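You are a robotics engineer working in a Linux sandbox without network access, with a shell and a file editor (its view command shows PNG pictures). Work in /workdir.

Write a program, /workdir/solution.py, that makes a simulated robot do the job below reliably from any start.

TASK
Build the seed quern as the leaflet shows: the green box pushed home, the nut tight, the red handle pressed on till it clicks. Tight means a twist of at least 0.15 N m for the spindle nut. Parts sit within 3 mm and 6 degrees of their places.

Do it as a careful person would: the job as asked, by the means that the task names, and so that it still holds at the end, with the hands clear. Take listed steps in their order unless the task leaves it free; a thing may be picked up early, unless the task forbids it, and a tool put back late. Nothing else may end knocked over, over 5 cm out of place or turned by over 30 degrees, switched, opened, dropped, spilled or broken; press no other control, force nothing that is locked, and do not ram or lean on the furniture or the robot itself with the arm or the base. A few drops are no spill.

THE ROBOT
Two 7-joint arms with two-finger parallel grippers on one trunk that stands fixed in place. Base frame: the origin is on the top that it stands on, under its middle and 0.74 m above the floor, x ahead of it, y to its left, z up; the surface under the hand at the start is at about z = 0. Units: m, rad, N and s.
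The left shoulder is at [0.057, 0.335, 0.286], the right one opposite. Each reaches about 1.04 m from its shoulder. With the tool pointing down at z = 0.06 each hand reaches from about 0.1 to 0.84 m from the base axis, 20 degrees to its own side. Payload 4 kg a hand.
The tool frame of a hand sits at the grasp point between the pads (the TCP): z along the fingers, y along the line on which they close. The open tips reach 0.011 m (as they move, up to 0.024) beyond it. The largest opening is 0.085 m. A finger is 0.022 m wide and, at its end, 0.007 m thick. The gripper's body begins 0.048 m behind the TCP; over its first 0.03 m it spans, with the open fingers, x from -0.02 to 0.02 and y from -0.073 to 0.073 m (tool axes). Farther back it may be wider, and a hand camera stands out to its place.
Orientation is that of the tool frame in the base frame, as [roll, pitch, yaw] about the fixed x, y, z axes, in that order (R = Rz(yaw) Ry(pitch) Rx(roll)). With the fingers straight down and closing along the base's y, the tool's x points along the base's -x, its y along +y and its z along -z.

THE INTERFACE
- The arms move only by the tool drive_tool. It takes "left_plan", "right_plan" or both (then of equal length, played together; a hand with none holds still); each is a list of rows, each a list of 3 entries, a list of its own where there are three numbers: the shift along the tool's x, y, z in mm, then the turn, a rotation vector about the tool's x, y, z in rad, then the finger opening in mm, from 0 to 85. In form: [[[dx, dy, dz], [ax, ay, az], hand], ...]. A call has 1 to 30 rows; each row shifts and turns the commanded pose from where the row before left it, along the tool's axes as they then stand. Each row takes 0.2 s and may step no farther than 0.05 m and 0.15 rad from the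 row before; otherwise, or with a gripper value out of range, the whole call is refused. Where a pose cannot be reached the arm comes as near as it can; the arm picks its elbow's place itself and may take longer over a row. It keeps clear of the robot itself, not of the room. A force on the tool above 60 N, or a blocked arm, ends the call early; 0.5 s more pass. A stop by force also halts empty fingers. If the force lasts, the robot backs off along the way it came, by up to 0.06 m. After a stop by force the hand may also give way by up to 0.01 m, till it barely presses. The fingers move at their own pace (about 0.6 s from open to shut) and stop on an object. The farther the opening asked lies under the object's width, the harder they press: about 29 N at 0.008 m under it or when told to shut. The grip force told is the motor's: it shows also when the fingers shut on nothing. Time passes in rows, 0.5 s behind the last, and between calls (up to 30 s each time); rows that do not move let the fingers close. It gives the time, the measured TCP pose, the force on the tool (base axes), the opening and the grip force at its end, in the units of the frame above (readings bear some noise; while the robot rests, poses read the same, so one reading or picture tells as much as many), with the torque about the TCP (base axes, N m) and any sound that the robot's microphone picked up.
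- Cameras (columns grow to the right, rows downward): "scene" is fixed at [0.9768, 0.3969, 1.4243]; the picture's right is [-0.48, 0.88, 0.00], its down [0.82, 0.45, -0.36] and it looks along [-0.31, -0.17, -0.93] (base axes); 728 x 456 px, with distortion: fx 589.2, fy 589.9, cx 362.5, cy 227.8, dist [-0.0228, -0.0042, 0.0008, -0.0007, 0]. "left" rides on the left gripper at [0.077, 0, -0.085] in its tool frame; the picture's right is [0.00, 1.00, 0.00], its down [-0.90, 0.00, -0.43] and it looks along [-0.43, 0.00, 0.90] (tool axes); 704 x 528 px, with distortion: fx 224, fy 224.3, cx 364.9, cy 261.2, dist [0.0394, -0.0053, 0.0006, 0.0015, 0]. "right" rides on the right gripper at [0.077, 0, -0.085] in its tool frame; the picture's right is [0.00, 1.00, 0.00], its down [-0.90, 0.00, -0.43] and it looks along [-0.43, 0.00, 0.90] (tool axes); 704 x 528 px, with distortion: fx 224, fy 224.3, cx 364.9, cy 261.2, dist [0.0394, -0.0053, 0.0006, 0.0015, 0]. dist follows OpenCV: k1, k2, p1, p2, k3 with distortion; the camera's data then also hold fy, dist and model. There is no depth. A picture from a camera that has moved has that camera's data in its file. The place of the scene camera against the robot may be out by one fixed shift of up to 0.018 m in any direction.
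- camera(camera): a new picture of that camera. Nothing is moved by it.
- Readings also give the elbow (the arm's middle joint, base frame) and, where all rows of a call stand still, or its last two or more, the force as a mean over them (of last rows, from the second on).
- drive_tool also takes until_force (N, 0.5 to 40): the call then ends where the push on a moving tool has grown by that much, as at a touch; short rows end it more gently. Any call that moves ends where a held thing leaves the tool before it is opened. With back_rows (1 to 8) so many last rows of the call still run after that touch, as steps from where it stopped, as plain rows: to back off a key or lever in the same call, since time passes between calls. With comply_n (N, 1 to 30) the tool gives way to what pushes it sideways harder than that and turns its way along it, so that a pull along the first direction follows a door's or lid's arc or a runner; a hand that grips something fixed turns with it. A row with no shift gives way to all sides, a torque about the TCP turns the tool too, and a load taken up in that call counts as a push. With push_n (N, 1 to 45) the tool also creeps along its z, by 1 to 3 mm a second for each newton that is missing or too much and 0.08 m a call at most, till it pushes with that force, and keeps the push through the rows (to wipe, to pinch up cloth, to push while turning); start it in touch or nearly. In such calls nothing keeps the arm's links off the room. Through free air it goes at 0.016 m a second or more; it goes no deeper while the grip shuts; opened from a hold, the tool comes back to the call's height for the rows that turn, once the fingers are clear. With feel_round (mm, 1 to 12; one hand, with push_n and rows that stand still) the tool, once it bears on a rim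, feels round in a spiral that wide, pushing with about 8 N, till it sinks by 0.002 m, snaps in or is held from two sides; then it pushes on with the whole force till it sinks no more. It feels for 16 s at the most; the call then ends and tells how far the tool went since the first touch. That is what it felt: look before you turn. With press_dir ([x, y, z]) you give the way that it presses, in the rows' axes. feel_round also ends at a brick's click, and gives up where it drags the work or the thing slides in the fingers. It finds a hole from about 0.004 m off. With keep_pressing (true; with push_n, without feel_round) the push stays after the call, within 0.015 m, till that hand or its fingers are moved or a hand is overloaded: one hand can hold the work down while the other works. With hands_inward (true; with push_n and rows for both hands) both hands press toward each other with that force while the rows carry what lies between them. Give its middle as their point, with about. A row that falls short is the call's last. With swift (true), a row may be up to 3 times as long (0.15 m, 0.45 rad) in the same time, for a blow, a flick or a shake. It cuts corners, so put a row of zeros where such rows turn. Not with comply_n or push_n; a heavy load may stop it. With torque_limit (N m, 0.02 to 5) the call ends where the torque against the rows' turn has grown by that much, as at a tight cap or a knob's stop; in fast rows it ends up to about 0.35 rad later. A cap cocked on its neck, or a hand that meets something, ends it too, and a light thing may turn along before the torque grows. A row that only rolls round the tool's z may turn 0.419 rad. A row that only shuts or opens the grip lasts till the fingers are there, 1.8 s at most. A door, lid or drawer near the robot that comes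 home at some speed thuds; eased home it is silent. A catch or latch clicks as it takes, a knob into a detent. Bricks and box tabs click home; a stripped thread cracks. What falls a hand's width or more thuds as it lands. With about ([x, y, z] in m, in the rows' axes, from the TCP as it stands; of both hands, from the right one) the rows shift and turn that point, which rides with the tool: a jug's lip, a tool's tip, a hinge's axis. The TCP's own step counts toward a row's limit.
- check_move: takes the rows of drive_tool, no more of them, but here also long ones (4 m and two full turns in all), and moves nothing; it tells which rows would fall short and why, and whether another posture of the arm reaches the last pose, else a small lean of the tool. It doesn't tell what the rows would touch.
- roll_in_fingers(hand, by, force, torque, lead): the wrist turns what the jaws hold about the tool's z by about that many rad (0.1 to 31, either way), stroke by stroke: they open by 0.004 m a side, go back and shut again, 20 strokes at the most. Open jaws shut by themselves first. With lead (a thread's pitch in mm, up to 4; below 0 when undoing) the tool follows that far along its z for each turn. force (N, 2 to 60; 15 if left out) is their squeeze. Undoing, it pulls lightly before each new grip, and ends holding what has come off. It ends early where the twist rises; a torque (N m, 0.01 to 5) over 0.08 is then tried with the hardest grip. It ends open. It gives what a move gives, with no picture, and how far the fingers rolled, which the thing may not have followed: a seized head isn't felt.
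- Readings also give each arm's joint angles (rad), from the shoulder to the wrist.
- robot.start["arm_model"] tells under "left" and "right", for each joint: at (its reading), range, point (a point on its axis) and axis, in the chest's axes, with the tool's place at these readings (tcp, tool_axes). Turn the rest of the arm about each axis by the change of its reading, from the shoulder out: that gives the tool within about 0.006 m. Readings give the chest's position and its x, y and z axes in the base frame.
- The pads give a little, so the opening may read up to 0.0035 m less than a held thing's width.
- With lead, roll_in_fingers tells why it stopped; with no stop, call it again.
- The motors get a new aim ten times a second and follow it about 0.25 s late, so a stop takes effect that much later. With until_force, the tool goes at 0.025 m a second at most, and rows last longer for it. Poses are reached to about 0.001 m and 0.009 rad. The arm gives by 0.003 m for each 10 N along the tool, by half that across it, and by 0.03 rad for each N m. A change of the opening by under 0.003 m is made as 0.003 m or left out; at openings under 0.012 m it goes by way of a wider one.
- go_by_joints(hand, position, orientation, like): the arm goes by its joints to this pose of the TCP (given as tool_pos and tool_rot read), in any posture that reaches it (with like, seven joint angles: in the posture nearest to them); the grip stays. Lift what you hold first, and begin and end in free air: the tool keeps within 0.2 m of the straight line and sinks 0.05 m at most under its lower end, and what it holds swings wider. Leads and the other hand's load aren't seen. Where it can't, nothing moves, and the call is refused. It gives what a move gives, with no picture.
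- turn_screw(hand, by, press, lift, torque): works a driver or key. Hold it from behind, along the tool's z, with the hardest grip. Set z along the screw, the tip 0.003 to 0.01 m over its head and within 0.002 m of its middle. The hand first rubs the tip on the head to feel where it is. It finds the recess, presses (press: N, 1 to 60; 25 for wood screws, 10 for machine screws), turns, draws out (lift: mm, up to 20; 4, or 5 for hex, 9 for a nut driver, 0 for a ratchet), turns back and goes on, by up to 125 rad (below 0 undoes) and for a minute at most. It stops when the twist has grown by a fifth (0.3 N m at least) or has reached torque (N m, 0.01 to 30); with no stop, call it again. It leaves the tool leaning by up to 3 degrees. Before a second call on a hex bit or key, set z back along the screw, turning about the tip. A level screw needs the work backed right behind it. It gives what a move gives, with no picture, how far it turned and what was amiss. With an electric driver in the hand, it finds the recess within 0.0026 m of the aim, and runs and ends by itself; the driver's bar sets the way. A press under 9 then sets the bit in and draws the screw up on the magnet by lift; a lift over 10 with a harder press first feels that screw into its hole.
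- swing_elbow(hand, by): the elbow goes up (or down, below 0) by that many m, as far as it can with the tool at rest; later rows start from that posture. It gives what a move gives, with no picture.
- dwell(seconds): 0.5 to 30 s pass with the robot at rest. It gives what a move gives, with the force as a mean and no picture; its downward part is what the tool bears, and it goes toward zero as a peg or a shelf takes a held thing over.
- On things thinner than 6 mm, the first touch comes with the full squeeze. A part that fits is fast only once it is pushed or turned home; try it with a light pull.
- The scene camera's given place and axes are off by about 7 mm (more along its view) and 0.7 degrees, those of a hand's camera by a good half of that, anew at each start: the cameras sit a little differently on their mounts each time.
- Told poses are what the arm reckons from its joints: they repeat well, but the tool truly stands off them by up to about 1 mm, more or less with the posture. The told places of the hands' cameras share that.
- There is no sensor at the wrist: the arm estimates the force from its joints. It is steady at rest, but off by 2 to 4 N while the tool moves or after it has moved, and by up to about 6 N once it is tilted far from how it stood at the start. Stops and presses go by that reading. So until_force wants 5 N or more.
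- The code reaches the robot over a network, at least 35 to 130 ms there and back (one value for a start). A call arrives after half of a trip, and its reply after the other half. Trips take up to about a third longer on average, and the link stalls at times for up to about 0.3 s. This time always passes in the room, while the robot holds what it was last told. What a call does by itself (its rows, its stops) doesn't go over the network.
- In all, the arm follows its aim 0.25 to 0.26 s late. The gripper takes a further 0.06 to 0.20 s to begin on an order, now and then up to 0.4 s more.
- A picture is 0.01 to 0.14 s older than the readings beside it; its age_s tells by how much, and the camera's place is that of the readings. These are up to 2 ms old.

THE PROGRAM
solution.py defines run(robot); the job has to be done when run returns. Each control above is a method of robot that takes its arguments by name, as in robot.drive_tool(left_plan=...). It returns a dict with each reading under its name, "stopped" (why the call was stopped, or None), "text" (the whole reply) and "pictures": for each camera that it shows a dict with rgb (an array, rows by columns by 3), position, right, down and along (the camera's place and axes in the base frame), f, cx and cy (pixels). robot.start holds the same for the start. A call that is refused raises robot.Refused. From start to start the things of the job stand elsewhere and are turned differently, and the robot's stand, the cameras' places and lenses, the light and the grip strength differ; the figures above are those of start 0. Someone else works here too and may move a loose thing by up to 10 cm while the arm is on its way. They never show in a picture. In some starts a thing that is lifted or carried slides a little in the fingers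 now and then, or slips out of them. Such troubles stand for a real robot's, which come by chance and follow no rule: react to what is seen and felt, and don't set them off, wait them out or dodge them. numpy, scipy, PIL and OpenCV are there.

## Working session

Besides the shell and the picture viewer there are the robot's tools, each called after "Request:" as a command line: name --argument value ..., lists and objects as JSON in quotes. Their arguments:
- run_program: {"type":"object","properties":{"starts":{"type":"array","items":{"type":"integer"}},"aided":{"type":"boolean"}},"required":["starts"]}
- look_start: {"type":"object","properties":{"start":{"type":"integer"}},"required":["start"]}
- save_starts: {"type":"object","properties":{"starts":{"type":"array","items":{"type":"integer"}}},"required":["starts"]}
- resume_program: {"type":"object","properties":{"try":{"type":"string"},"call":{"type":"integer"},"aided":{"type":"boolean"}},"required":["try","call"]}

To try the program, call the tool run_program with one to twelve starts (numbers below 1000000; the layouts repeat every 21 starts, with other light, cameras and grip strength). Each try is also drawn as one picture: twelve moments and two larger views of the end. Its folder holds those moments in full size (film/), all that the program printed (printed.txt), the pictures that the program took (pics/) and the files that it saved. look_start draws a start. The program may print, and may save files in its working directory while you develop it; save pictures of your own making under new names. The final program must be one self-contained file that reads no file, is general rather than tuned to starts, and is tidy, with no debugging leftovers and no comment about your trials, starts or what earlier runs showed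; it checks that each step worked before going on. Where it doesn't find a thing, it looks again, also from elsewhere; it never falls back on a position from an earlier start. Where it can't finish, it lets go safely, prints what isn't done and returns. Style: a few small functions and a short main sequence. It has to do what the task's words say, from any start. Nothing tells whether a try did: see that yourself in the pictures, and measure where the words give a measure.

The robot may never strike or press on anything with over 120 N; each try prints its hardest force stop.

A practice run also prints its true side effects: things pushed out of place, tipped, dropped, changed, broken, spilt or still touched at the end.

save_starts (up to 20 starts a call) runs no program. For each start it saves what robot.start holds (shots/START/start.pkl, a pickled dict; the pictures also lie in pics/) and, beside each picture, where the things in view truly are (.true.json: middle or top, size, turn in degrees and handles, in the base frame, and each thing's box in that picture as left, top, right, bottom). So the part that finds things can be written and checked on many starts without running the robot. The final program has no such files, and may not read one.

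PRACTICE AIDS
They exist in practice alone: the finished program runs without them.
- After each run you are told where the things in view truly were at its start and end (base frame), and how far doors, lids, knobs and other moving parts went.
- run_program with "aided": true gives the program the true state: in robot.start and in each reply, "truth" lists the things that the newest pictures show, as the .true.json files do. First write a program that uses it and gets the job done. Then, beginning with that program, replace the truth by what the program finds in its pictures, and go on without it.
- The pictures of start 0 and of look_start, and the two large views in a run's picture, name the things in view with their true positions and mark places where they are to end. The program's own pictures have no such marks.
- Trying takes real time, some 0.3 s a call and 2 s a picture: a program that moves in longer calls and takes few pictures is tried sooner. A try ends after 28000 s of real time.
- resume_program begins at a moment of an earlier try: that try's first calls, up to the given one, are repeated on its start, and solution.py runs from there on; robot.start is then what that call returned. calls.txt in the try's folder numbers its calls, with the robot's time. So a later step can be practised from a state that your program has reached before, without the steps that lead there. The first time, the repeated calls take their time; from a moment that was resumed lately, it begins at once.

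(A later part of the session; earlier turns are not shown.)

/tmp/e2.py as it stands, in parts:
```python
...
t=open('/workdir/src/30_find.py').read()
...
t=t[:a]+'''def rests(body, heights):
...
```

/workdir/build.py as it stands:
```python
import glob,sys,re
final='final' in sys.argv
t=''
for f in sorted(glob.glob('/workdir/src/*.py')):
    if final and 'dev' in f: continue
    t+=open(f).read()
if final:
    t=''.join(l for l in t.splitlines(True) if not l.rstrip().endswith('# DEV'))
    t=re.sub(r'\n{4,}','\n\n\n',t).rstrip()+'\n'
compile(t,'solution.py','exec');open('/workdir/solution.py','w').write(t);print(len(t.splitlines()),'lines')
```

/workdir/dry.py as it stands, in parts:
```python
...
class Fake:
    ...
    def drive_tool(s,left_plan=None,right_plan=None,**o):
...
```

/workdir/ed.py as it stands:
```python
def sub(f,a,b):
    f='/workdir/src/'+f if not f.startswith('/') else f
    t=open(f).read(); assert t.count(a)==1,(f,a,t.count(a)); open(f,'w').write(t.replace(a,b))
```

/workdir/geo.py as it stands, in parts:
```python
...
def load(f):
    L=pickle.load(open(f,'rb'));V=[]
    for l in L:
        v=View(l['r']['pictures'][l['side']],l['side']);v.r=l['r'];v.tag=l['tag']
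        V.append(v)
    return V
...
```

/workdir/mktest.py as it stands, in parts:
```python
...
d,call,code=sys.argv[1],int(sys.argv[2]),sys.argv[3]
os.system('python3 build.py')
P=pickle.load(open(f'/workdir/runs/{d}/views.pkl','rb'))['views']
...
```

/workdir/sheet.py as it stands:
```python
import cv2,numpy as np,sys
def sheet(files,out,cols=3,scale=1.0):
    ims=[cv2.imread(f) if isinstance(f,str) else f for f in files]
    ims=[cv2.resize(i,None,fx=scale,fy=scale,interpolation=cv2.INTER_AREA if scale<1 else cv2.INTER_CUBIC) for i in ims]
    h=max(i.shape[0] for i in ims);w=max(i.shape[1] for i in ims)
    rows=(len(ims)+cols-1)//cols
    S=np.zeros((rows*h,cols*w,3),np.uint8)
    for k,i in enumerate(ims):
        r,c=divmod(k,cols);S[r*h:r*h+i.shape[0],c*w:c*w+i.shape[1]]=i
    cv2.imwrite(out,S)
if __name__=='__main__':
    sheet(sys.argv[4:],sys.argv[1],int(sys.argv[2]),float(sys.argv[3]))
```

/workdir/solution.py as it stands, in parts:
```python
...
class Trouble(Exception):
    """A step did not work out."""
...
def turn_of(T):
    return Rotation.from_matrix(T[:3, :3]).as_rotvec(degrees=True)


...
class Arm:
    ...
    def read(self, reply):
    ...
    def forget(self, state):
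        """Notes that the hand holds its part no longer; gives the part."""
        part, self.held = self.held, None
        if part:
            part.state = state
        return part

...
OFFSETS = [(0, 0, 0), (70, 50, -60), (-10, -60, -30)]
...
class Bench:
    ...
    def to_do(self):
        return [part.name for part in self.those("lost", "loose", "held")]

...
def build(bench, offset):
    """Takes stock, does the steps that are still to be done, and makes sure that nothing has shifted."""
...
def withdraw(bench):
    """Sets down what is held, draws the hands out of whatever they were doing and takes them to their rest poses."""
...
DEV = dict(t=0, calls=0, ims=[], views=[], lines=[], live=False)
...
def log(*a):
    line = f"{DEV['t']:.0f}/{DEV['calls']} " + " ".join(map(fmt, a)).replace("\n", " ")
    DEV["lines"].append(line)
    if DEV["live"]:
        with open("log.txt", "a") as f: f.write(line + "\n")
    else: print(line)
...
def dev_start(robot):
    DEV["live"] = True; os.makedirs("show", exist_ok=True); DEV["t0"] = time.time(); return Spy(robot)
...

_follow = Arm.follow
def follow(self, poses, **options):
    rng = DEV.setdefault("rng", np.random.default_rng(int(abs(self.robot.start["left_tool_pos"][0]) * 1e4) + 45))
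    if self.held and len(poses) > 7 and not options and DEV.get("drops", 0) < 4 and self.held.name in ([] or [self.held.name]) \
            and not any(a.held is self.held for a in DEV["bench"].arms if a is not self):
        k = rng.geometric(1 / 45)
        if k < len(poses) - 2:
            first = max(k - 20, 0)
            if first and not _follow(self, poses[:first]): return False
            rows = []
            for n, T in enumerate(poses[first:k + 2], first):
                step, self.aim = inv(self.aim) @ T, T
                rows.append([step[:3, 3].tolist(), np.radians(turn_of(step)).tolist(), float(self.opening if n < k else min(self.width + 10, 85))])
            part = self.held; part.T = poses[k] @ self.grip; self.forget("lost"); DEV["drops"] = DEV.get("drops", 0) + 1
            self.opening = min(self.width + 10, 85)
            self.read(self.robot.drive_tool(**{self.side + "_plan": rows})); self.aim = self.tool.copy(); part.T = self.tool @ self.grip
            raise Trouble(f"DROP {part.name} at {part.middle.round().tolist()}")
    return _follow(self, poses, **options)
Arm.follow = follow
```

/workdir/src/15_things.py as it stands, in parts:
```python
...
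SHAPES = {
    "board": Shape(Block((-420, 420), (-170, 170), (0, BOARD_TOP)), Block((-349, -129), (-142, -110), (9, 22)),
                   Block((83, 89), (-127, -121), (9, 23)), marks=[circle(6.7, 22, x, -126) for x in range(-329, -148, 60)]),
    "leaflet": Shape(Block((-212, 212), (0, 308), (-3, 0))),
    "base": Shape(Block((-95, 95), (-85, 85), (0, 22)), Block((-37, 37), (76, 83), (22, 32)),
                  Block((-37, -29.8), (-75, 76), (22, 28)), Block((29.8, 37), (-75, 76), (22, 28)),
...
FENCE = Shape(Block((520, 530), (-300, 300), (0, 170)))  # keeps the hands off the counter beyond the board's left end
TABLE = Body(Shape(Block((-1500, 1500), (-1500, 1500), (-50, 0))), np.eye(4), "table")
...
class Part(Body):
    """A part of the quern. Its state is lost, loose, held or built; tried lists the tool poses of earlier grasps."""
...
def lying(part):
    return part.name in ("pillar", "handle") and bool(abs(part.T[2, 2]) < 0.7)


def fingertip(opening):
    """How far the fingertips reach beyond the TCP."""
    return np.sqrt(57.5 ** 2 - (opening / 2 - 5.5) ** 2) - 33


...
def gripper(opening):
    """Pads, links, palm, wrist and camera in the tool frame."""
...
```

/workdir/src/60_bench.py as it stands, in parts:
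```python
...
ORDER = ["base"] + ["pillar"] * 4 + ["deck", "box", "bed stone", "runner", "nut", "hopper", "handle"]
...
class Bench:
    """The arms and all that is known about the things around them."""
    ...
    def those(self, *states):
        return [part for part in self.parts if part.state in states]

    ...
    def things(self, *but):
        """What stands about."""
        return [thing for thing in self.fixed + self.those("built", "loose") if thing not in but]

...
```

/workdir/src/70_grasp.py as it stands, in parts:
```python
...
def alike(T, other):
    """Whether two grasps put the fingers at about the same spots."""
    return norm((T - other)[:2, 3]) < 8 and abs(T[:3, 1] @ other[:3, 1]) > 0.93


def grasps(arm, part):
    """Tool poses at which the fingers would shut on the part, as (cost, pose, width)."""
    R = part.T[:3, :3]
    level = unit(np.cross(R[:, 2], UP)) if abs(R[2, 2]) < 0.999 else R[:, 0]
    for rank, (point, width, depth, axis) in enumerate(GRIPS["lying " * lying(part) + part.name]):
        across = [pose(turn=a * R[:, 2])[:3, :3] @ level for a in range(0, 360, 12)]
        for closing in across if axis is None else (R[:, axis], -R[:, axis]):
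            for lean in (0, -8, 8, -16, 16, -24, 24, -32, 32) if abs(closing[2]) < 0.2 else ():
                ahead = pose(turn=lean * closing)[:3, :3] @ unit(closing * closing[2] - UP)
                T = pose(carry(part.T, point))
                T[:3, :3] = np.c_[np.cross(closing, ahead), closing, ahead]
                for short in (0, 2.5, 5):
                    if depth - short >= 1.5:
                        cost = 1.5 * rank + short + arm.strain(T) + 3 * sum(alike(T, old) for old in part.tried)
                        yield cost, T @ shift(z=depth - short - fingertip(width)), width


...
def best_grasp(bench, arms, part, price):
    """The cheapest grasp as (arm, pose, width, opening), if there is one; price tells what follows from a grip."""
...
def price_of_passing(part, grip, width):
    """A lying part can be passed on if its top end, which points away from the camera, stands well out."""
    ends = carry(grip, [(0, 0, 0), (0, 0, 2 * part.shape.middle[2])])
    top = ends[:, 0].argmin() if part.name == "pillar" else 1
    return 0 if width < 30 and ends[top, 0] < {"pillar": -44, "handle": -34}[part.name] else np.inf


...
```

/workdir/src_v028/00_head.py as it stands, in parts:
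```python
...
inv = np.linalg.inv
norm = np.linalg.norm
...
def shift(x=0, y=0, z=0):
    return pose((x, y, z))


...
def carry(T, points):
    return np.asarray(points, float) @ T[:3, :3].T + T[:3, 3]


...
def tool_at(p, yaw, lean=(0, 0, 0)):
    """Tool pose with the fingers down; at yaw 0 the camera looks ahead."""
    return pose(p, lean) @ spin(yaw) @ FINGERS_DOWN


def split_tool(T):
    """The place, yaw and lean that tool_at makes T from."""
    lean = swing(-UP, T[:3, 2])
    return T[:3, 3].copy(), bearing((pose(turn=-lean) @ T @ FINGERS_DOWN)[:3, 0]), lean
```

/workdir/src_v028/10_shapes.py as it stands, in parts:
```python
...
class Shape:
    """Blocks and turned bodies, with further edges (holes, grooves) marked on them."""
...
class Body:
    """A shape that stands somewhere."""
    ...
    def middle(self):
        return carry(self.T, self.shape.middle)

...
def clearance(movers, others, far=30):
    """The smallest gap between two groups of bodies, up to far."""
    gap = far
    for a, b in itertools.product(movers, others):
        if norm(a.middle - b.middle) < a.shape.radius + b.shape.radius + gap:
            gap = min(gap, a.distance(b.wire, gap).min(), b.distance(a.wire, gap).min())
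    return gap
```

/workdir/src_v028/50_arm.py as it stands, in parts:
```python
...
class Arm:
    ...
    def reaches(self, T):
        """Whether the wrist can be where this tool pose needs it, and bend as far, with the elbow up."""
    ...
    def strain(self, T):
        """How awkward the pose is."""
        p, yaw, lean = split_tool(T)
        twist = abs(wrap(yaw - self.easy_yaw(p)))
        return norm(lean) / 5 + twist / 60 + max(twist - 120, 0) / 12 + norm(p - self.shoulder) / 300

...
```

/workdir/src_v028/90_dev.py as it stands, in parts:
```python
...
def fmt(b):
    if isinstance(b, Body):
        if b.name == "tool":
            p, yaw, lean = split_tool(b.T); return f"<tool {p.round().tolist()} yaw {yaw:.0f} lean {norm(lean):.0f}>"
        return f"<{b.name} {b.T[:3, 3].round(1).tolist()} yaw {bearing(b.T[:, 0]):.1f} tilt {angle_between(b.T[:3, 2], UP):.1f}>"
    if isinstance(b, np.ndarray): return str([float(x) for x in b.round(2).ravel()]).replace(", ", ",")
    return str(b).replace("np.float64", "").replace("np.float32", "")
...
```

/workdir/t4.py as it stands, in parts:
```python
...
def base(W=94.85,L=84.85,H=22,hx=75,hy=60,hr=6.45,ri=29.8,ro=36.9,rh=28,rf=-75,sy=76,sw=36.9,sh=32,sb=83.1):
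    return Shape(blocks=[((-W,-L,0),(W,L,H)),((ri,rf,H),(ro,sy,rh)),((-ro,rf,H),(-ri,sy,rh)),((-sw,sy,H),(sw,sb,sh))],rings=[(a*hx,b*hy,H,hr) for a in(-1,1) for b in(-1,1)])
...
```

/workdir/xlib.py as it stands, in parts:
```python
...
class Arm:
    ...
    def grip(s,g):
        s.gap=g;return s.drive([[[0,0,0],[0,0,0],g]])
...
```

View /workdir/v/ends.png

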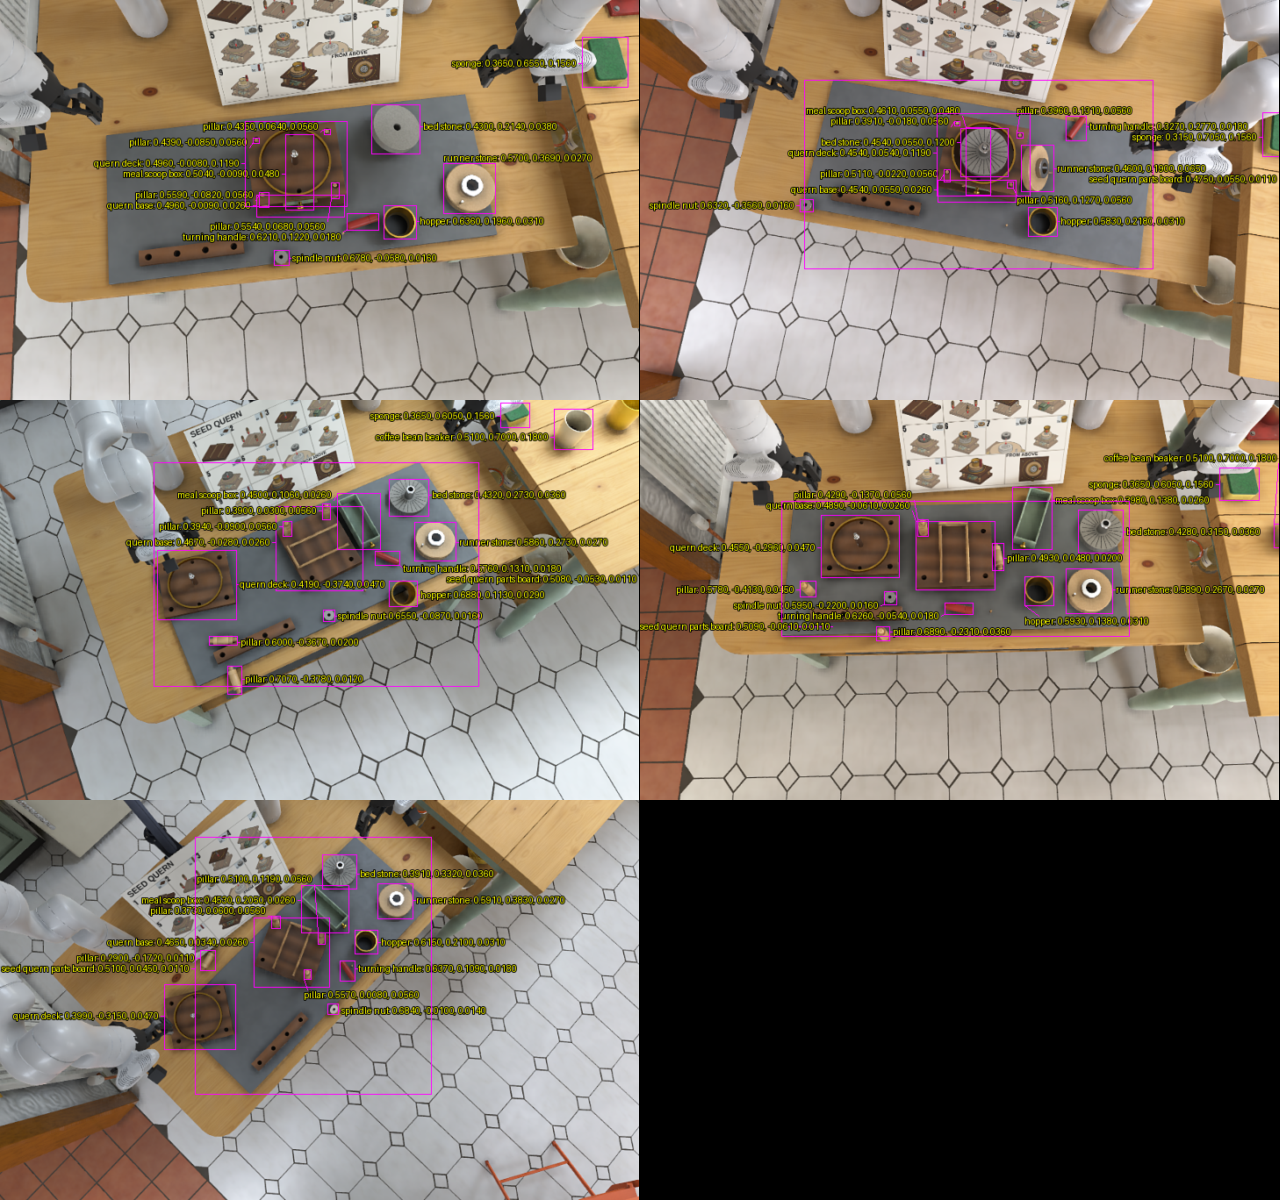

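```bash
cd /workdir && cat > scene.py <<'E'
# rebuilds the bench of a dev run at a call (offline planning)
from off import *
import off
def bench_at(d,call=None):
    P=pickle.load(open(f'/workdir/runs/{d}/views.pkl','rb'));R=P['views'];r=[x for x in R if call is None or x['call']<=call][-1]
    b=Bench.__new__(Bench);b.arms=[]
    for s in('left','right'):
        a=Arm.__new__(Arm);a.side=s;a.sign=1 if s=='left' else -1;a.shoulder=np.array([58.,335*a.sign,286]);a.rest=tool_at((450,380*a.sign,290),180)
        a.opening=a.gap=85;a.held=None;a.tool=a.aim=a.rest.copy();a.yaw=180*a.sign;a.mount=[x['mount'] for x in R if x['side']==s][-1];b.arms.append(a)
    b.parts=[Part(n) for n in ORDER];b.base=b.parts[0];b.fixed=[]
    for k,T in r['things']:
        if k=='rack': b.board=Body(SHAPES['board'],T,'board');b.fixed.append(Body(Shape(*SHAPES['board'].pieces[1:]),T,k))
        elif k=='fence': b.fixed.append(Body(FENCE,T,k))
        elif k=='leaflet': b.fixed.append(Body(SHAPES[k],T,k))
        else:
            p=[p for p in b.parts if p.name==k and p.T is None][0];p.T=T;p.state='loose'
    for p in b.those('loose'):
        if p is b.base or (np.abs(carry(inv(b.base.T),p.middle)[:2])<(80,65)).all() and p.T[2,2]>.99 : p.state='built'
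    b.ground=[TABLE,Body(Shape(SHAPES['board'].pieces[0]),b.board.T)]
    return b
E
cat > t1.py <<'E'
from scene import *
for s,xy in ((3,(600,-367)),(4,(493,48)),(9,(290,-172))):
    b=bench_at(f'030_start{s}');p=min(b.those('loose'),key=lambda p:norm(p.middle[:2]-xy))
    print(s,fmt(p),p.middle.round(1),[(t.name,round(clearance([p],[t]),1)) for t in b.things(p)+b.ground if clearance([p],[t])<30])
    rows=[]
    for arm in b.arms:
        for cost,T,w in grasps(arm,p):
            if arm.reaches(T):
                op=min(w+8,85);way=[Body(gripper(op),T@shift(z=-k)) for k in(0,12,25,45,70)]+[Body(gripper(min(w+5,85)),T)]
                g={t.name or 'board':clearance(way,[t],8) for t in b.things(p)+b.ground};g['self']=clearance(way[:1]+way[-1:],[p],8)
                rows.append((min(g.values()),w,arm.side,round(norm(split_tool(T)[2])),{k:round(v,1) for k,v in g.items() if v<3}))
    for r in sorted(rows,key=lambda r:-r[0])[:5]: print('   ',fmt(r))
    print(len(rows))
E
python3 t1.py
```

```text
3 <pillar [588.3, -400.1, 19.9] yaw -22.3 tilt 90.3> [ 601.  -366.4   19.7] [('rack', np.float64(0.1)), ('table', np.float64(8.6)), ('', np.float64(-0.4))]
    ((-0.5052417465922971), 22, 'right', 32, {'rack': (-0.5), 'board': (2.7), 'self': (2.5)})
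    ((-0.5052417465923114), 22, 'right', 32, {'rack': (-0.5), 'board': (2.7), 'self': (2.5)})
    ((-0.5670556426788131), 72, 'right', 32, {'rack': (-0.6), 'self': (2.4)})
    ((-0.5670556426788167), 72, 'right', 32, {'rack': (-0.6), 'self': (2.4)})
    ((-0.6110772945205483), 22, 'right', 24, {'rack': (-0.6), 'self': (2.5)})
216
4 <pillar [458.0, 43.9, 20.2] yaw -151.3 tilt 90.2> [493.7  48.6  20. ] [('base', np.float64(0.5)), ('table', np.float64(8.9)), ('', np.float64(-0.1))]
    ((-0.49267728124650034), 72, 'left', 32, {'base': (-0.5), 'self': (2.4)})
    ((-0.49267728124650034), 72, 'left', 32, {'base': (-0.5), 'self': (2.4)})
    ((-0.49267728124650034), 72, 'right', 32, {'base': (-0.5), 'self': (2.4)})
    ((-0.49267728124650034), 72, 'right', 32, {'base': (-0.5), 'self': (2.4)})
    ((-1.166277444986008), 72, 'left', 24, {'base': (-1.2), 'self': (2.4)})
420
9 <pillar [297.5, -206.6, 10.6] yaw -132.0 tilt 90.4> [ 288.4 -171.8   10.3] [('leaflet', np.float64(-0.1)), ('table', np.float64(-0.8))]
    ((-1.2127382104758624), 22, 'right', 32, {'leaflet': (-1.2), 'table': (2.3), 'self': (2.5)})
    ((-1.212738210475976), 22, 'right', 32, {'leaflet': (-1.2), 'table': (2.3), 'self': (2.5)})
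    ((-1.3634565214279064), 72, 'left', 24, {'leaflet': (-1.4), 'self': (2.4)})
    ((-1.3634565214279064), 72, 'left', 24, {'leaflet': (-1.4), 'self': (2.4)})
    ((-1.3634565214279064), 72, 'right', 24, {'leaflet': (-1.4), 'self': (2.4)})
396
```

```bash
cd /workdir && python3 - <<'E'
from ed import sub
sub('70_grasp.py', '''                for short in (0, 2.5, 5):
                    if depth - short >= 1.5:
                        cost = 1.5 * rank + short + arm.strain(T) + 3 * sum(alike(T, old) for old in part.tried)
                        yield cost, T @ shift(z=depth - short - fingertip(width)), width
''', '''                cost = 1.5 * rank + arm.strain(T) + 3 * sum(alike(T, old) for old in part.tried)
                for short, aside in itertools.product((0, 2.5, 5), (0, -7, 7) if lying(part) else (0,)):
                    if depth - short >= 1.5:
                        yield cost + short + abs(aside), T @ shift(aside, 0, depth - short - fingertip(width)), width
''')
E
cat >> t1.py <<'E'
    t=time.time();best_grasp(b,b.arms,p,lambda arm,g,w:price_of_passing(p,g,w));print(time.time()-t)
E
python3 t1.py | cut -c1-150
```

```text
3 <pillar [588.3, -400.1, 19.9] yaw -22.3 tilt 90.3> [ 601.  -366.4   19.7] [('rack', np.float64(0.1)), ('table', np.float64(8.6)), ('', np.float64(-0
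    ((-0.060938283206837696), 72, 'right', 32, {'rack': (-0.1), 'board': (0.7), 'self': (2.4)})
    ((-0.060938283206837696), 72, 'right', 32, {'rack': (-0.1), 'board': (0.7), 'self': (2.4)})
    ((-0.23338869388167893), 72, 'right', 32, {'rack': (-0.2), 'self': (2.4)})
    ((-0.23338869388167893), 72, 'right', 32, {'rack': (-0.2), 'self': (2.4)})
    ((-0.2651433717077225), 72, 'right', 24, {'rack': (-0.3), 'board': (2.9), 'self': (2.4)})
648
0/0 grasp NONE <pillar [588.3, -400.1, 19.9] yaw -22.3 tilt 90.3>
11.092481851577759
4 <pillar [458.0, 43.9, 20.2] yaw -151.3 tilt 90.2> [493.7  48.6  20. ] [('base', np.float64(0.5)), ('table', np.float64(8.9)), ('', np.float64(-0.1))
    ((2.4000000000000004), 72, 'left', 0, {'self': (2.4)})
    ((2.4000000000000004), 72, 'left', 0, {'self': (2.4)})
    ((2.4000000000000004), 72, 'left', 0, {'self': (2.4)})
    ((2.4000000000000004), 72, 'left', 8, {'self': (2.4)})
    ((2.4000000000000004), 72, 'left', 8, {'self': (2.4)})
1254
0/0 grasp left <tool [493.0, 56.0, 29.0] yaw 97 lean 0> width 72 opening 80 cost 29.9
13.02707028388977
9 <pillar [297.5, -206.6, 10.6] yaw -132.0 tilt 90.4> [ 288.4 -171.8   10.3] [('leaflet', np.float64(-0.1)), ('table', np.float64(-0.8))]
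    ((0.8519887247044835), 72, 'left', 24, {'leaflet': (0.9), 'table': (2.4), 'self': (2.4)})
    ((0.8519887247044835), 72, 'left', 24, {'leaflet': (0.9), 'table': (2.4), 'self': (2.4)})
    ((0.8519887247044835), 72, 'right', 24, {'leaflet': (0.9), 'table': (2.4), 'self': (2.4)})
    ((0.8519887247044835), 72, 'right', 24, {'leaflet': (0.9), 'table': (2.4), 'self': (2.4)})
    ((0.474439596219014), 72, 'left', 16, {'leaflet': (0.5), 'self': (2.4)})
1192
0/0 grasp NONE <pillar [297.5, -206.6, 10.6] yaw -132.0 tilt 90.4>
20.82325530052185
```

```bash
cd /workdir && cat > stress.py <<'E'
# appends a practice-only hook to the DEV build: lets held parts fall at random rows.  python3 stress.py mean_rows drops_per_part [names]
import sys,os
os.system('python3 build.py')
mean,most,names=int(sys.argv[1]),int(sys.argv[2]),sys.argv[3:]
open('solution.py','a').write(f'''
_follow = Arm.follow
def follow(self, poses, **options):
    rng = DEV.setdefault("rng", np.random.default_rng(int(abs(self.robot.start["left_tool_pos"][0]) * 1e4) + {mean}))
    drops = DEV.setdefault("drops", [])
    if self.held and len(poses) > 7 and not options and drops.count(self.held.name) < {most} and self.held.name in ({names!r} or [self.held.name]) \\
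            and not any(a.held is self.held for a in DEV["bench"].arms if a is not self) and abs(self.grip[2, 2]) > (self.held.name not in ("pillar", "handle")) * 0.7:
        k = rng.geometric(1 / {mean})
        if k < len(poses) - 2:
            first = max(k - 20, 0)
            if first and not _follow(self, poses[:first]): return False
            rows = []
            for n, T in enumerate(poses[first:k + 2], first):
                step, self.aim = inv(self.aim) @ T, T
                rows.append([step[:3, 3].tolist(), np.radians(turn_of(step)).tolist(), float(self.opening if n < k else min(self.width + 10, 85))])
            part = self.held; self.forget("lost"); drops.append(part.name)
            self.opening = min(self.width + 10, 85)
            self.read(self.robot.drive_tool(**{{self.side + "_plan": rows}})); self.aim = self.tool.copy(); part.T = self.tool @ self.grip
            raise Trouble(f"DROP {{part.name}} at {{carry(inv(DEV['bench'].base.T), part.middle).round().tolist()}}")
    return _follow(self, poses, **options)
Arm.follow = follow
ATTEMPTS = 30
def _run(robot):
    robot = dev_start(robot); bench = DEV["bench"] = Bench(robot); seen = []
    for attempt in range(ATTEMPTS):
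        try:
            build(bench, OFFSETS[attempt % len(OFFSETS)]); break
        except (Trouble, robot.Refused) as trouble:
            log("TROUBLE", trouble); seen.append(str(trouble)); withdraw(bench)
            if "DROP" not in seen[-1] and seen[-3:].count(seen[-1]) > (0 if "to be found" in seen[-1] else 2): break
    withdraw(bench)
    DEV["lines"] = []
    print("; ".join(s.split(" at [")[0].replace("DROP ", "-") for s in seen), "=>", bench.to_do()[:1] or "built")
''')
E
python3 stress.py 22 2 "bed stone" runner nut hopper handle box
```

```text
1902 lines
```

Request:
run_program --starts '[10,11,12,13,14,15,16,17,18,19,20,0]' --aided true

```text
start 10: the program ran to its end; ended at 1341 s after 568 calls; force stops 0; side effects: sq handle on the floor; picture: runs/031_start10/film.png
truly, at the start (base frame, m): quern base middle [0.492, -0.019, 0.026], turned 89.0 degrees; pillar middle [0.526, -0.374, 0.045], turned -13.0 degrees; pillar middle [0.686, -0.293, 0.036], turned -83.0 degrees; pillar middle [0.456, -0.374, 0.045], turned -4.0 degrees; pillar middle [0.635, -0.415, 0.045], turned 56.0 degrees; meal scoop box middle [0.456, 0.142, 0.026], turned 89.0 degrees; quern deck middle [0.486, -0.26, 0.047], turned -1.0 degrees; bed stone middle [0.419, 0.262, 0.036], turned 89.0 degrees; runner stone middle [0.568, 0.332, 0.027], turned 19.0 degrees; hopper middle [0.681, 0.195, 0.031], turned 140.0 degrees; spindle nut middle [0.678, 0.031, 0.016], turned -74.0 degrees; turning handle middle [0.676, 0.107, 0.018], turned -59.0 degrees; seed quern parts board middle [0.511, -0.019, 0.011], turned 89.0 degrees; seed quern leaflet middle [0.209, -0.017, 0.133], turned 93.0 degrees
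truly, at the end (base frame, m): quern base middle [0.491, -0.019, 0.026], turned 89.0 degrees; pillar middle [0.55, -0.095, 0.056], turned 15.0 degrees; pillar middle [0.43, -0.093, 0.056], turned -53.0 degrees; pillar middle [0.553, 0.056, 0.056], turned 107.0 degrees; meal scoop box middle [0.498, -0.019, 0.048], turned 90.0 degrees; quern deck middle [0.491, -0.019, 0.119], turned 88.0 degrees; bed stone middle [0.491, -0.019, 0.119], turned 56.0 degrees; runner stone middle [0.491, -0.019, 0.129], turned 89.0 degrees; hopper middle [0.491, -0.019, 0.153], turned 98.0 degrees; spindle nut middle [0.491, -0.019, 0.152], turned -10.0 degrees; turning handle middle [0.723, 0.334, -0.731], turned 55.0 degrees; sponge middle [0.365, 0.655, 0.156]; coffee bean beaker middle [0.51, 0.75, 0.18], turned -90.0 degrees
-nut; -nut; -hopper; -hopper; the handle is not to be found => ['handle']

start 11: the program ran to its end; ended at 1215 s after 497 calls; force stops 0; side effects: none; picture: runs/031_start11/film.png
truly, at the start (base frame, m): quern base middle [0.49, 0.032, 0.026], turned 89.0 degrees; pillar middle [0.681, -0.329, 0.036], turned -141.0 degrees; pillar middle [0.668, -0.004, 0.045], turned 73.0 degrees; pillar middle [0.591, -0.243, 0.045], turned -108.0 degrees; pillar middle [0.604, -0.175, 0.045], turned -146.0 degrees; meal scoop box middle [0.473, 0.192, 0.026], turned 102.0 degrees; quern deck middle [0.451, -0.202, 0.047], turned 89.0 degrees; bed stone middle [0.4, 0.361, 0.036], turned 142.0 degrees; runner stone middle [0.586, 0.373, 0.027], turned 27.0 degrees; hopper middle [0.674, 0.179, 0.031], turned 81.0 degrees; spindle nut middle [0.662, -0.232, 0.016], turned 105.0 degrees; turning handle middle [0.677, 0.101, 0.018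], turned 67.0 degrees; seed quern parts board middle [0.51, 0.032, 0.011], turned 89.0 degrees; seed quern leaflet middle [0.182, -0.013, 0.133], turned 93.0 degrees
truly, at the end (base frame, m): quern base middle [0.49, 0.033, 0.026], turned 89.0 degrees; pillar middle [0.551, 0.107, 0.056], turned -84.0 degrees; pillar middle [0.432, 0.108, 0.056], turned 70.0 degrees; pillar middle [0.549, -0.043, 0.056], turned -88.0 degrees; pillar middle [0.43, -0.042, 0.056], turned -120.0 degrees; meal scoop box middle [0.497, 0.032, 0.048], turned 89.0 degrees; quern deck middle [0.491, 0.033, 0.119], turned 89.0 degrees; bed stone middle [0.491, 0.033, 0.119], turned 96.0 degrees; runner stone middle [0.49, 0.033, 0.129], turned 90.0 degrees; hopper middle [0.674, 0.179, 0.031], turned 81.0 degrees; spindle nut middle [0.601, -0.135, 0.024], turned -5.0 degrees; turning handle middle [0.675, 0.102, 0.018], turned 147.0 degrees; sponge middle [0.365, 0.705, 0.156]
-nut; -nut; the nut is not where it was; the nut cannot be grasped; the nut cannot be grasped; the nut cannot be grasped => ['nut']

start 12: the program ran to its end; ended at 699 s after 322 calls; force stops 0; side effects: sq drawer on the floor; picture: runs/031_start12/film.png
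truly, at the start (base frame, m): quern base middle [0.468, 0.052, 0.026], turned 46.0 degrees; pillar middle [0.595, -0.013, 0.045], turned -76.0 degrees; pillar middle [0.32, -0.341, 0.045], turned 81.0 degrees; pillar middle [0.284, -0.284, 0.045], turned 144.0 degrees; pillar middle [0.377, -0.123, 0.045], turned 130.0 degrees; meal scoop box middle [0.553, 0.193, 0.026], turned 46.0 degrees; quern deck middle [0.238, -0.083, 0.047], turned 41.0 degrees; bed stone middle [0.608, 0.338, 0.036], turned 62.0 degrees; runner stone middle [0.705, 0.223, 0.027], turned 44.0 degrees; hopper middle [0.798, 0.129, 0.031], turned -69.0 degrees; spindle nut middle [0.277, 0.062, 0.016], turned 41.0 degrees; turning handle middle [0.365, 0.107, 0.018], turned 36.0 degrees; seed quern parts board middle [0.482, 0.038, 0.011], turned 46.0 degrees; seed quern leaflet middle [0.227, 0.253, 0.133], turned 48.0 degrees
truly, at the end (base frame, m): quern base middle [0.468, 0.052, 0.026], turned 46.0 degrees; pillar middle [0.563, 0.064, 0.056], turned 119.0 degrees; pillar middle [0.459, -0.044, 0.056], turned 173.0 degrees; pillar middle [0.373, 0.04, 0.056], turned 147.0 degrees; meal scoop box middle [1.229, -0.664, -0.723], turned 72.0 degrees; quern deck middle [0.468, 0.052, 0.119], turned 46.0 degrees; bed stone middle [0.608, 0.338, 0.036], turned 62.0 degrees; runner stone middle [0.705, 0.223, 0.027], turned 44.0 degrees; hopper middle [0.798, 0.129, 0.031], turned -69.0 degrees; spindle nut middle [0.277, 0.062, 0.016], turned 41.0 degrees; turning handle middle [0.686, 0.09, 0.018], turned 70.0 degrees; seed quern leaflet middle [0.227, 0.253, 0.133], turned 48.0 degrees
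-box; the box is not to be found => ['box']

start 13: the program ran to its end; ended at 1054 s after 450 calls; force stops 0; side effects: none; picture: runs/031_start13/film.png
truly, at the start (base frame, m): quern base middle [0.49, -0.055, 0.026], turned 90.0 degrees; pillar middle [0.561, -0.436, 0.045], turned 76.0 degrees; pillar middle [0.355, -0.153, 0.045], turned -119.0 degrees; pillar middle [0.667, -0.176, 0.045], turned -123.0 degrees; pillar middle [0.583, -0.27, 0.045], turned 106.0 degrees; meal scoop box middle [0.453, 0.105, 0.026], turned 90.0 degrees; quern deck middle [0.409, -0.372, 0.047], turned 1.0 degrees; bed stone middle [0.371, 0.313, 0.036], turned 18.0 degrees; runner stone middle [0.554, 0.259, 0.027], turned -1.0 degrees; hopper middle [0.671, 0.03, 0.031], turned -22.0 degrees; spindle nut middle [0.622, -0.094, 0.016], turned -132.0 degrees; turning handle middle [0.377, 0.03, 0.018], turned -117.0 degrees; seed quern parts board middle [0.51, -0.055, 0.011], turned 90.0 degrees; seed quern leaflet middle [0.178, -0.023, 0.133], turned 83.0 degrees
truly, at the end (base frame, m): quern base middle [0.49, -0.055, 0.026], turned 90.0 degrees; pillar middle [0.55, 0.019, 0.056], turned 135.0 degrees; pillar middle [0.43, -0.13, 0.056], turned -119.0 degrees; pillar middle [0.431, 0.02, 0.056], turned -93.0 degrees; pillar middle [0.549, -0.13, 0.056], turned 123.0 degrees; meal scoop box middle [0.497, -0.055, 0.048], turned 90.0 degrees; quern deck middle [0.49, -0.055, 0.119], turned 90.0 degrees; bed stone middle [0.49, -0.055, 0.119], turned -23.0 degrees; runner stone middle [0.489, -0.055, 0.129], turned 90.0 degrees; hopper middle [0.622, -0.07, 0.04], turned 85.0 degrees; spindle nut middle [0.49, -0.055, 0.152], turned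 -41.0 degrees; turning handle middle [0.62, 0.124, 0.018], turned 130.0 degrees; sponge middle [0.365, 0.605, 0.156]; seed quern parts board middle [0.51, -0.055, 0.011], turned 90.0 degrees
-nut; -hopper; the hopper is not to be found => ['hopper']

start 14: the program ran to its end; ended at 1966 s after 627 calls; force stops 0; side effects: sq pillar0 on the floor; picture: runs/031_start14/film.png
truly, at the start (base frame, m): quern base middle [0.486, 0.047, 0.026], turned 90.0 degrees; pillar middle [0.547, -0.172, 0.045], turned -67.0 degrees; pillar middle [0.381, -0.088, 0.045], turned 8.0 degrees; pillar middle [0.44, -0.147, 0.045], turned 137.0 degrees; pillar middle [0.657, -0.249, 0.045], turned -176.0 degrees; meal scoop box middle [0.45, 0.207, 0.026], turned 90.0 degrees; quern deck middle [0.491, -0.293, 0.047], turned 7.0 degrees; bed stone middle [0.404, 0.391, 0.036], turned -133.0 degrees; runner stone middle [0.567, 0.327, 0.027], turned 90.0 degrees; hopper middle [0.69, 0.228, 0.028], turned -25.0 degrees; spindle nut middle [0.671, 0.139, 0.016], turned 108.0 degrees; turning handle middle [0.652, 0.37, 0.018], turned 64.0 degrees; seed quern parts board middle [0.506, 0.047, 0.011], turned 90.0 degrees; seed quern leaflet middle [0.181, -0.02, 0.133], turned 93.0 degrees
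truly, at the end (base frame, m): quern base middle [0.486, 0.048, 0.026], turned 90.0 degrees; pillar middle [1.006, -0.116, -0.729], turned -105.0 degrees; pillar middle [0.427, -0.027, 0.056], turned 101.0 degrees; pillar middle [0.426, 0.123, 0.056], turned 159.0 degrees; pillar middle [0.546, 0.124, 0.056], turned -130.0 degrees; meal scoop box middle [0.45, 0.207, 0.026], turned 90.0 degrees; quern deck middle [0.44, -0.383, 0.046], turned -17.0 degrees; bed stone middle [0.404, 0.391, 0.036], turned -133.0 degrees; runner stone middle [0.567, 0.327, 0.027], turned 90.0 degrees; hopper middle [0.69, 0.228, 0.028], turned -25.0 degrees; spindle nut middle [0.671, 0.139, 0.016], turned 108.0 degrees; turning handle middle [0.651, 0.372, 0.018], turned 125.0 degrees; sponge middle [0.365, 0.705, 0.156]; coffee bean beaker middle [0.51, 0.8, 0.18], turned -90.0 degrees; seed quern parts board middle [0.506, 0.047, 0.011], turned 90.0 degrees
the deck slipped out of the fingers; a pillar has been knocked out of its place; the pillar is not where it was; the fingers missed the pillar; the pillar is not where it was; the pillar cannot be grasped; the pillar cannot be grasped; the pillar is not where it was; the pillar is not where it was; the pillar cannot be grasped; the pillar cannot be grasped; the pillar cannot be grasped => ['pillar']

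start 15: the program ran to its end; ended at 819 s after 400 calls; force stops 0; side effects: none; picture: runs/031_start15/film.png
truly, at the start (base frame, m): quern base middle [0.484, 0.034, 0.026], turned 90.0 degrees; pillar middle [0.685, 0.216, 0.036], turned 175.0 degrees; pillar middle [0.666, -0.107, 0.045], turned 2.0 degrees; pillar middle [0.686, 0.062, 0.036], turned -94.0 degrees; pillar middle [0.669, -0.34, 0.045], turned -35.0 degrees; meal scoop box middle [0.447, 0.194, 0.026], turned 90.0 degrees; quern deck middle [0.45, -0.201, 0.047], turned 90.0 degrees; bed stone middle [0.417, 0.342, 0.036], turned -127.0 degrees; runner stone middle [0.592, 0.313, 0.027], turned -13.0 degrees; hopper middle [0.609, 0.2, 0.031], turned 90.0 degrees; spindle nut middle [0.533, -0.328, 0.016], turned 82.0 degrees; turning handle middle [0.625, 0.019, 0.018], turned -117.0 degrees; seed quern leaflet middle [0.181, 0.054, 0.133], turned 95.0 degrees; seed quern parts board middle [0.504, 0.034, 0.011], turned 90.0 degrees
truly, at the end (base frame, m): quern base middle [0.484, 0.034, 0.026], turned 90.0 degrees; pillar middle [0.544, 0.11, 0.056], turned 154.0 degrees; pillar middle [0.425, -0.041, 0.056], turned 24.0 degrees; pillar middle [0.424, 0.109, 0.056], turned -108.0 degrees; pillar middle [0.545, -0.04, 0.056], turned -2.0 degrees; meal scoop box middle [0.491, 0.034, 0.048], turned 90.0 degrees; quern deck middle [0.484, 0.034, 0.119], turned 90.0 degrees; bed stone middle [0.485, 0.034, 0.12], turned -170.0 degrees; runner stone middle [0.526, 0.165, 0.066], turned 14.0 degrees; hopper middle [0.627, 0.211, 0.031], turned 84.0 degrees; spindle nut middle [0.533, -0.329, 0.016], turned 82.0 degrees; turning handle middle [0.623, 0.02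, 0.018], turned 155.0 degrees; sponge middle [0.365, 0.705, 0.156]; coffee bean beaker middle [0.51, 0.8, 0.18], turned -90.0 degrees
-bed stone; -runner; the runner is not to be found => ['runner']

start 16: the program ran to its end; ended at 1069 s after 449 calls; force stops 0; side effects: none; picture: runs/031_start16/film.png
truly, at the start (base frame, m): quern base middle [0.49, -0.053, 0.026], turned 90.0 degrees; pillar middle [0.664, -0.234, 0.045], turned 112.0 degrees; pillar middle [0.686, -0.385, 0.036], turned 101.0 degrees; pillar middle [0.597, -0.462, 0.045], turned -48.0 degrees; pillar middle [0.402, -0.179, 0.045], turned 128.0 degrees; meal scoop box middle [0.455, 0.108, 0.026], turned 90.0 degrees; quern deck middle [0.459, -0.394, 0.047], turned 5.0 degrees; bed stone middle [0.409, 0.248, 0.036], turned 164.0 degrees; runner stone middle [0.565, 0.311, 0.027], turned 124.0 degrees; hopper middle [0.694, 0.066, 0.028], turned -66.0 degrees; spindle nut middle [0.626, -0.05, 0.016], turned 57.0 degrees; turning handle middle [0.664, 0.201, 0.018], turned 102.0 degrees; seed quern parts board middle [0.51, -0.053, 0.011], turned 90.0 degrees; seed quern leaflet middle [0.191, 0.018, 0.133], turned 81.0 degrees
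truly, at the end (base frame, m): quern base middle [0.49, -0.053, 0.026], turned 89.0 degrees; pillar middle [0.431, 0.023, 0.056], turned 151.0 degrees; pillar middle [0.549, -0.129, 0.056], turned 129.0 degrees; pillar middle [0.551, 0.022, 0.056], turned 9.0 degrees; pillar middle [0.43, -0.128, 0.056], turned 132.0 degrees; meal scoop box middle [0.497, -0.053, 0.048], turned 90.0 degrees; quern deck middle [0.49, -0.053, 0.119], turned 89.0 degrees; bed stone middle [0.49, -0.053, 0.119], turned 132.0 degrees; runner stone middle [0.49, -0.053, 0.129], turned 89.0 degrees; hopper middle [0.369, 0.065, 0.04], turned -124.0 degrees; spindle nut middle [0.49, -0.053, 0.152], turned 114.0 degrees; turning handle middle [0.667, 0.202, 0.018], turned 18.0 degrees; sponge middle [0.365, 0.605, 0.156]; seed quern parts board middle [0.51, -0.053, 0.011], turned 90.0 degrees
-nut; -hopper; the hopper is not to be found => ['hopper']

start 17: the program ran to its end; ended at 2172 s after 637 calls; force stops 0; side effects: none; picture: runs/031_start17/film.png
truly, at the start (base frame, m): quern base middle [0.513, 0.018, 0.026], turned -91.0 degrees; pillar middle [0.57, -0.157, 0.045], turned 142.0 degrees; pillar middle [0.592, -0.215, 0.045], turned 75.0 degrees; pillar middle [0.685, -0.024, 0.036], turned -138.0 degrees; pillar middle [0.669, -0.412, 0.011], turned 4.0 degrees; meal scoop box middle [0.45, 0.212, 0.026], turned 90.0 degrees; quern deck middle [0.45, -0.234, 0.047], turned -98.0 degrees; bed stone middle [0.393, 0.355, 0.036], turned -148.0 degrees; runner stone middle [0.577, 0.419, 0.027], turned 39.0 degrees; hopper middle [0.599, 0.205, 0.031], turned 71.0 degrees; spindle nut middle [0.672, -0.069, 0.016], turned -173.0 degrees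; turning handle middle [0.364, 0.088, 0.018], turned 169.0 degrees; seed quern leaflet middle [0.194, 0.039, 0.133], turned 86.0 degrees; seed quern parts board middle [0.508, 0.052, 0.011], turned 90.0 degrees
truly, at the end (base frame, m): quern base middle [0.513, 0.018, 0.026], turned -91.0 degrees; pillar middle [0.454, 0.093, 0.056], turned 174.0 degrees; pillar middle [0.572, -0.059, 0.056], turned 96.0 degrees; pillar middle [0.451, -0.056, 0.056], turned -124.0 degrees; pillar middle [0.574, 0.092, 0.056], turned -131.0 degrees; meal scoop box middle [0.506, 0.018, 0.048], turned -91.0 degrees; quern deck middle [0.512, 0.018, 0.119], turned -91.0 degrees; bed stone middle [0.512, 0.018, 0.119], turned 172.0 degrees; runner stone middle [0.512, 0.018, 0.129], turned -90.0 degrees; hopper middle [0.624, 0.196, 0.031], turned 76.0 degrees; spindle nut middle [0.511, 0.018, 0.152], turned 8.0 degrees; turning handle middle [0.361, 0.089, 0.018], turned 179.0 degrees; sponge middle [0.365, 0.705, 0.156]; coffee bean beaker middle [0.51, 0.8, 0.18], turned -90.0 degrees; seed quern parts board middle [0.508, 0.052, 0.011], turned 90.0 degrees
-bed stone; -runner; -runner; -nut; -nut; the nut does not get tight; the nut does not get tight; the nut does not get tight => ['nut']

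start 18: the program ran to its end; ended at 1296 s after 568 calls; force stops 0; side effects: none; picture: runs/031_start18/film.png
truly, at the start (base frame, m): quern base middle [0.44, 0.095, 0.026], turned 90.0 degrees; pillar middle [0.601, 0.054, 0.045], turned 22.0 degrees; pillar middle [0.637, -0.1, 0.036], turned -4.0 degrees; pillar middle [0.587, 0.103, 0.045], turned -104.0 degrees; pillar middle [0.542, -0.072, 0.045], turned 125.0 degrees; meal scoop box middle [0.376, 0.246, 0.026], turned 90.0 degrees; quern deck middle [0.392, -0.242, 0.047], turned 110.0 degrees; bed stone middle [0.337, 0.403, 0.036], turned 130.0 degrees; runner stone middle [0.544, 0.432, 0.027], turned -177.0 degrees; hopper middle [0.615, 0.272, 0.031], turned -139.0 degrees; spindle nut middle [0.317, 0.135, 0.016], turned 126.0 degrees; turning handle middle [0.617, 0.196, 0.018], turned -136.0 degrees; seed quern leaflet middle [0.166, 0.015, 0.133], turned 89.0 degrees; seed quern parts board middle [0.46, 0.095, 0.011], turned 90.0 degrees
truly, at the end (base frame, m): quern base middle [0.44, 0.095, 0.026], turned 90.0 degrees; pillar middle [0.38, 0.021, 0.056], turned 7.0 degrees; pillar middle [0.5, 0.17, 0.056], turned 25.0 degrees; pillar middle [0.38, 0.171, 0.056], turned -106.0 degrees; pillar middle [0.5, 0.021, 0.056], turned 137.0 degrees; meal scoop box middle [0.447, 0.095, 0.048], turned 90.0 degrees; quern deck middle [0.44, 0.095, 0.119], turned 90.0 degrees; bed stone middle [0.441, 0.096, 0.119], turned 70.0 degrees; runner stone middle [0.441, 0.097, 0.129], turned 90.0 degrees; hopper middle [0.442, 0.096, 0.153], turned -161.0 degrees; spindle nut middle [0.44, 0.095, 0.152], turned 153.0 degrees; turning handle middle [0.441, 0.142,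 0.165], turned -105.0 degrees; seed quern parts board middle [0.46, 0.095, 0.011], turned 90.0 degrees; sponge middle [0.315, 0.755, 0.156]
-bed stone; the runner has been moved; -nut; -hopper; -handle => built

start 19: the program ran to its end; ended at 893 s after 379 calls; force stops 0; side effects: none; picture: runs/031_start19/film.png
truly, at the start (base frame, m): quern base middle [0.496, -0.051, 0.026], turned 89.0 degrees; pillar middle [0.69, -0.385, 0.036], turned -40.0 degrees; pillar middle [0.649, -0.457, 0.045], turned 66.0 degrees; pillar middle [0.394, -0.177, 0.045], turned 8.0 degrees; pillar middle [0.588, -0.247, 0.045], turned -56.0 degrees; meal scoop box middle [0.462, 0.11, 0.026], turned 89.0 degrees; quern deck middle [0.444, -0.38, 0.047], turned -109.0 degrees; bed stone middle [0.396, 0.269, 0.036], turned 12.0 degrees; runner stone middle [0.585, 0.316, 0.027], turned 113.0 degrees; hopper middle [0.655, 0.11, 0.031], turned -46.0 degrees; spindle nut middle [0.677, -0.139, 0.016], turned -59.0 degrees; turning handle middle [0.677, -0.052, 0.018], turned 48.0 degrees; seed quern parts board middle [0.516, -0.051, 0.011], turned 89.0 degrees; seed quern leaflet middle [0.196, -0.037, 0.133], turned 83.0 degrees
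truly, at the end (base frame, m): quern base middle [0.497, -0.051, 0.026], turned 89.0 degrees; pillar middle [0.556, -0.126, 0.056], turned -10.0 degrees; pillar middle [0.558, 0.024, 0.056], turned 113.0 degrees; pillar middle [0.436, -0.125, 0.056], turned 18.0 degrees; pillar middle [0.438, 0.025, 0.056], turned -21.0 degrees; meal scoop box middle [0.903, 0.163, -0.723], turned -173.0 degrees; quern deck middle [0.497, -0.051, 0.119], turned -90.0 degrees; bed stone middle [0.396, 0.269, 0.036], turned 12.0 degrees; runner stone middle [0.585, 0.316, 0.027], turned 113.0 degrees; hopper middle [0.655, 0.11, 0.031], turned -46.0 degrees; spindle nut middle [0.677, -0.139, 0.016], turned -59.0 degrees; turning handle middle [0.701, -0.062, 0.009], turned -10.0 degrees; sponge middle [0.365, 0.605, 0.156]; seed quern parts board middle [0.516, -0.051, 0.011], turned 89.0 degrees
-box; the box is not to be found => ['box']

start 20: the program ran to its end; ended at 1749 s after 734 calls; force stops 0; side effects: none; picture: runs/031_start20/film.png
truly, at the start (base frame, m): quern base middle [0.477, 0.035, 0.026], turned 92.0 degrees; pillar middle [0.608, -0.045, 0.02], turned -147.0 degrees; pillar middle [0.674, -0.312, 0.045], turned -31.0 degrees; pillar middle [0.569, -0.269, 0.02], turned -91.0 degrees; pillar middle [0.558, -0.359, 0.045], turned 12.0 degrees; meal scoop box middle [0.453, 0.205, 0.026], turned 90.0 degrees; quern deck middle [0.423, -0.273, 0.047], turned -173.0 degrees; bed stone middle [0.366, 0.377, 0.036], turned -7.0 degrees; runner stone middle [0.53, 0.38, 0.027], turned 31.0 degrees; hopper middle [0.629, 0.208, 0.031], turned 56.0 degrees; spindle nut middle [0.351, -0.019, 0.016], turned -94.0 degrees; turning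 handle middle [0.601, -0.144, 0.018], turned -179.0 degrees; seed quern parts board middle [0.51, 0.045, 0.011], turned 90.0 degrees; seed quern leaflet middle [0.195, 0.034, 0.133], turned 89.0 degrees
truly, at the end (base frame, m): quern base middle [0.477, 0.035, 0.026], turned 92.0 degrees; pillar middle [0.419, -0.041, 0.056], turned -146.0 degrees; pillar middle [0.539, -0.038, 0.056], turned 3.0 degrees; pillar middle [0.415, 0.108, 0.056], turned -10.0 degrees; pillar middle [0.535, 0.112, 0.056], turned 59.0 degrees; meal scoop box middle [0.484, 0.036, 0.048], turned 92.0 degrees; quern deck middle [0.476, 0.036, 0.119], turned -88.0 degrees; bed stone middle [0.476, 0.036, 0.119], turned -49.0 degrees; runner stone middle [0.476, 0.036, 0.129], turned 92.0 degrees; hopper middle [0.477, 0.035, 0.153], turned 21.0 degrees; spindle nut middle [0.476, 0.036, 0.152], turned -89.0 degrees; turning handle middle [0.448, -0.078, 0.018], turned -70.0 degrees; sponge middle [0.365, 0.705, 0.156]
-box; -bed stone; -runner; -nut; -handle; the handle is not where it was; the handle is not where it was; the handle is not to be found => ['handle']

start 0: the program ran to its end; ended at 1400 s after 618 calls; force stops 0; side effects: none; picture: runs/031_start0/film.png
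truly, at the start (base frame, m): quern base middle [0.483, 0.117, 0.026], turned 89.0 degrees; pillar middle [0.579, -0.281, 0.045], turned -55.0 degrees; pillar middle [0.495, -0.262, 0.045], turned 1.0 degrees; pillar middle [0.679, -0.066, 0.045], turned -71.0 degrees; pillar middle [0.644, -0.28, 0.045], turned 98.0 degrees; meal scoop box middle [0.47, 0.266, 0.026], turned 89.0 degrees; quern deck middle [0.482, -0.125, 0.047], turned 156.0 degrees; bed stone middle [0.376, 0.472, 0.036], turned -136.0 degrees; runner stone middle [0.562, 0.447, 0.027], turned 105.0 degrees; hopper middle [0.634, 0.275, 0.031], turned -32.0 degrees; spindle nut middle [0.649, 0.016, 0.016], turned 32.0 degrees; turning handle middle [0.37, 0.143, 0.018], turned 63.0 degrees; seed quern parts board middle [0.517, 0.114, 0.011], turned 89.0 degrees; seed quern leaflet middle [0.188, 0.022, 0.133], turned 93.0 degrees
truly, at the end (base frame, m): quern base middle [0.482, 0.118, 0.026], turned 90.0 degrees; pillar middle [0.542, 0.043, 0.056], turned 30.0 degrees; pillar middle [0.422, 0.043, 0.056], turned -50.0 degrees; pillar middle [0.543, 0.193, 0.056], turned 145.0 degrees; meal scoop box middle [0.49, 0.117, 0.048], turned 90.0 degrees; quern deck middle [0.483, 0.119, 0.119], turned 90.0 degrees; bed stone middle [0.483, 0.119, 0.12], turned 179.0 degrees; runner stone middle [0.442, 0.259, 0.064], turned 62.0 degrees; hopper middle [0.634, 0.275, 0.031], turned -32.0 degrees; spindle nut middle [0.649, 0.016, 0.016], turned 32.0 degrees; turning handle middle [0.417, -0.256, 0.018], turned -73.0 degrees; seed quern parts board middle [0.517, 0.114, 0.011], turned 89.0 degrees; sponge middle [0.365, 0.755, 0.156]
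-handle; -box; -box; -bed stone; -runner; -runner; the runner is not to be found => ['runner']
```

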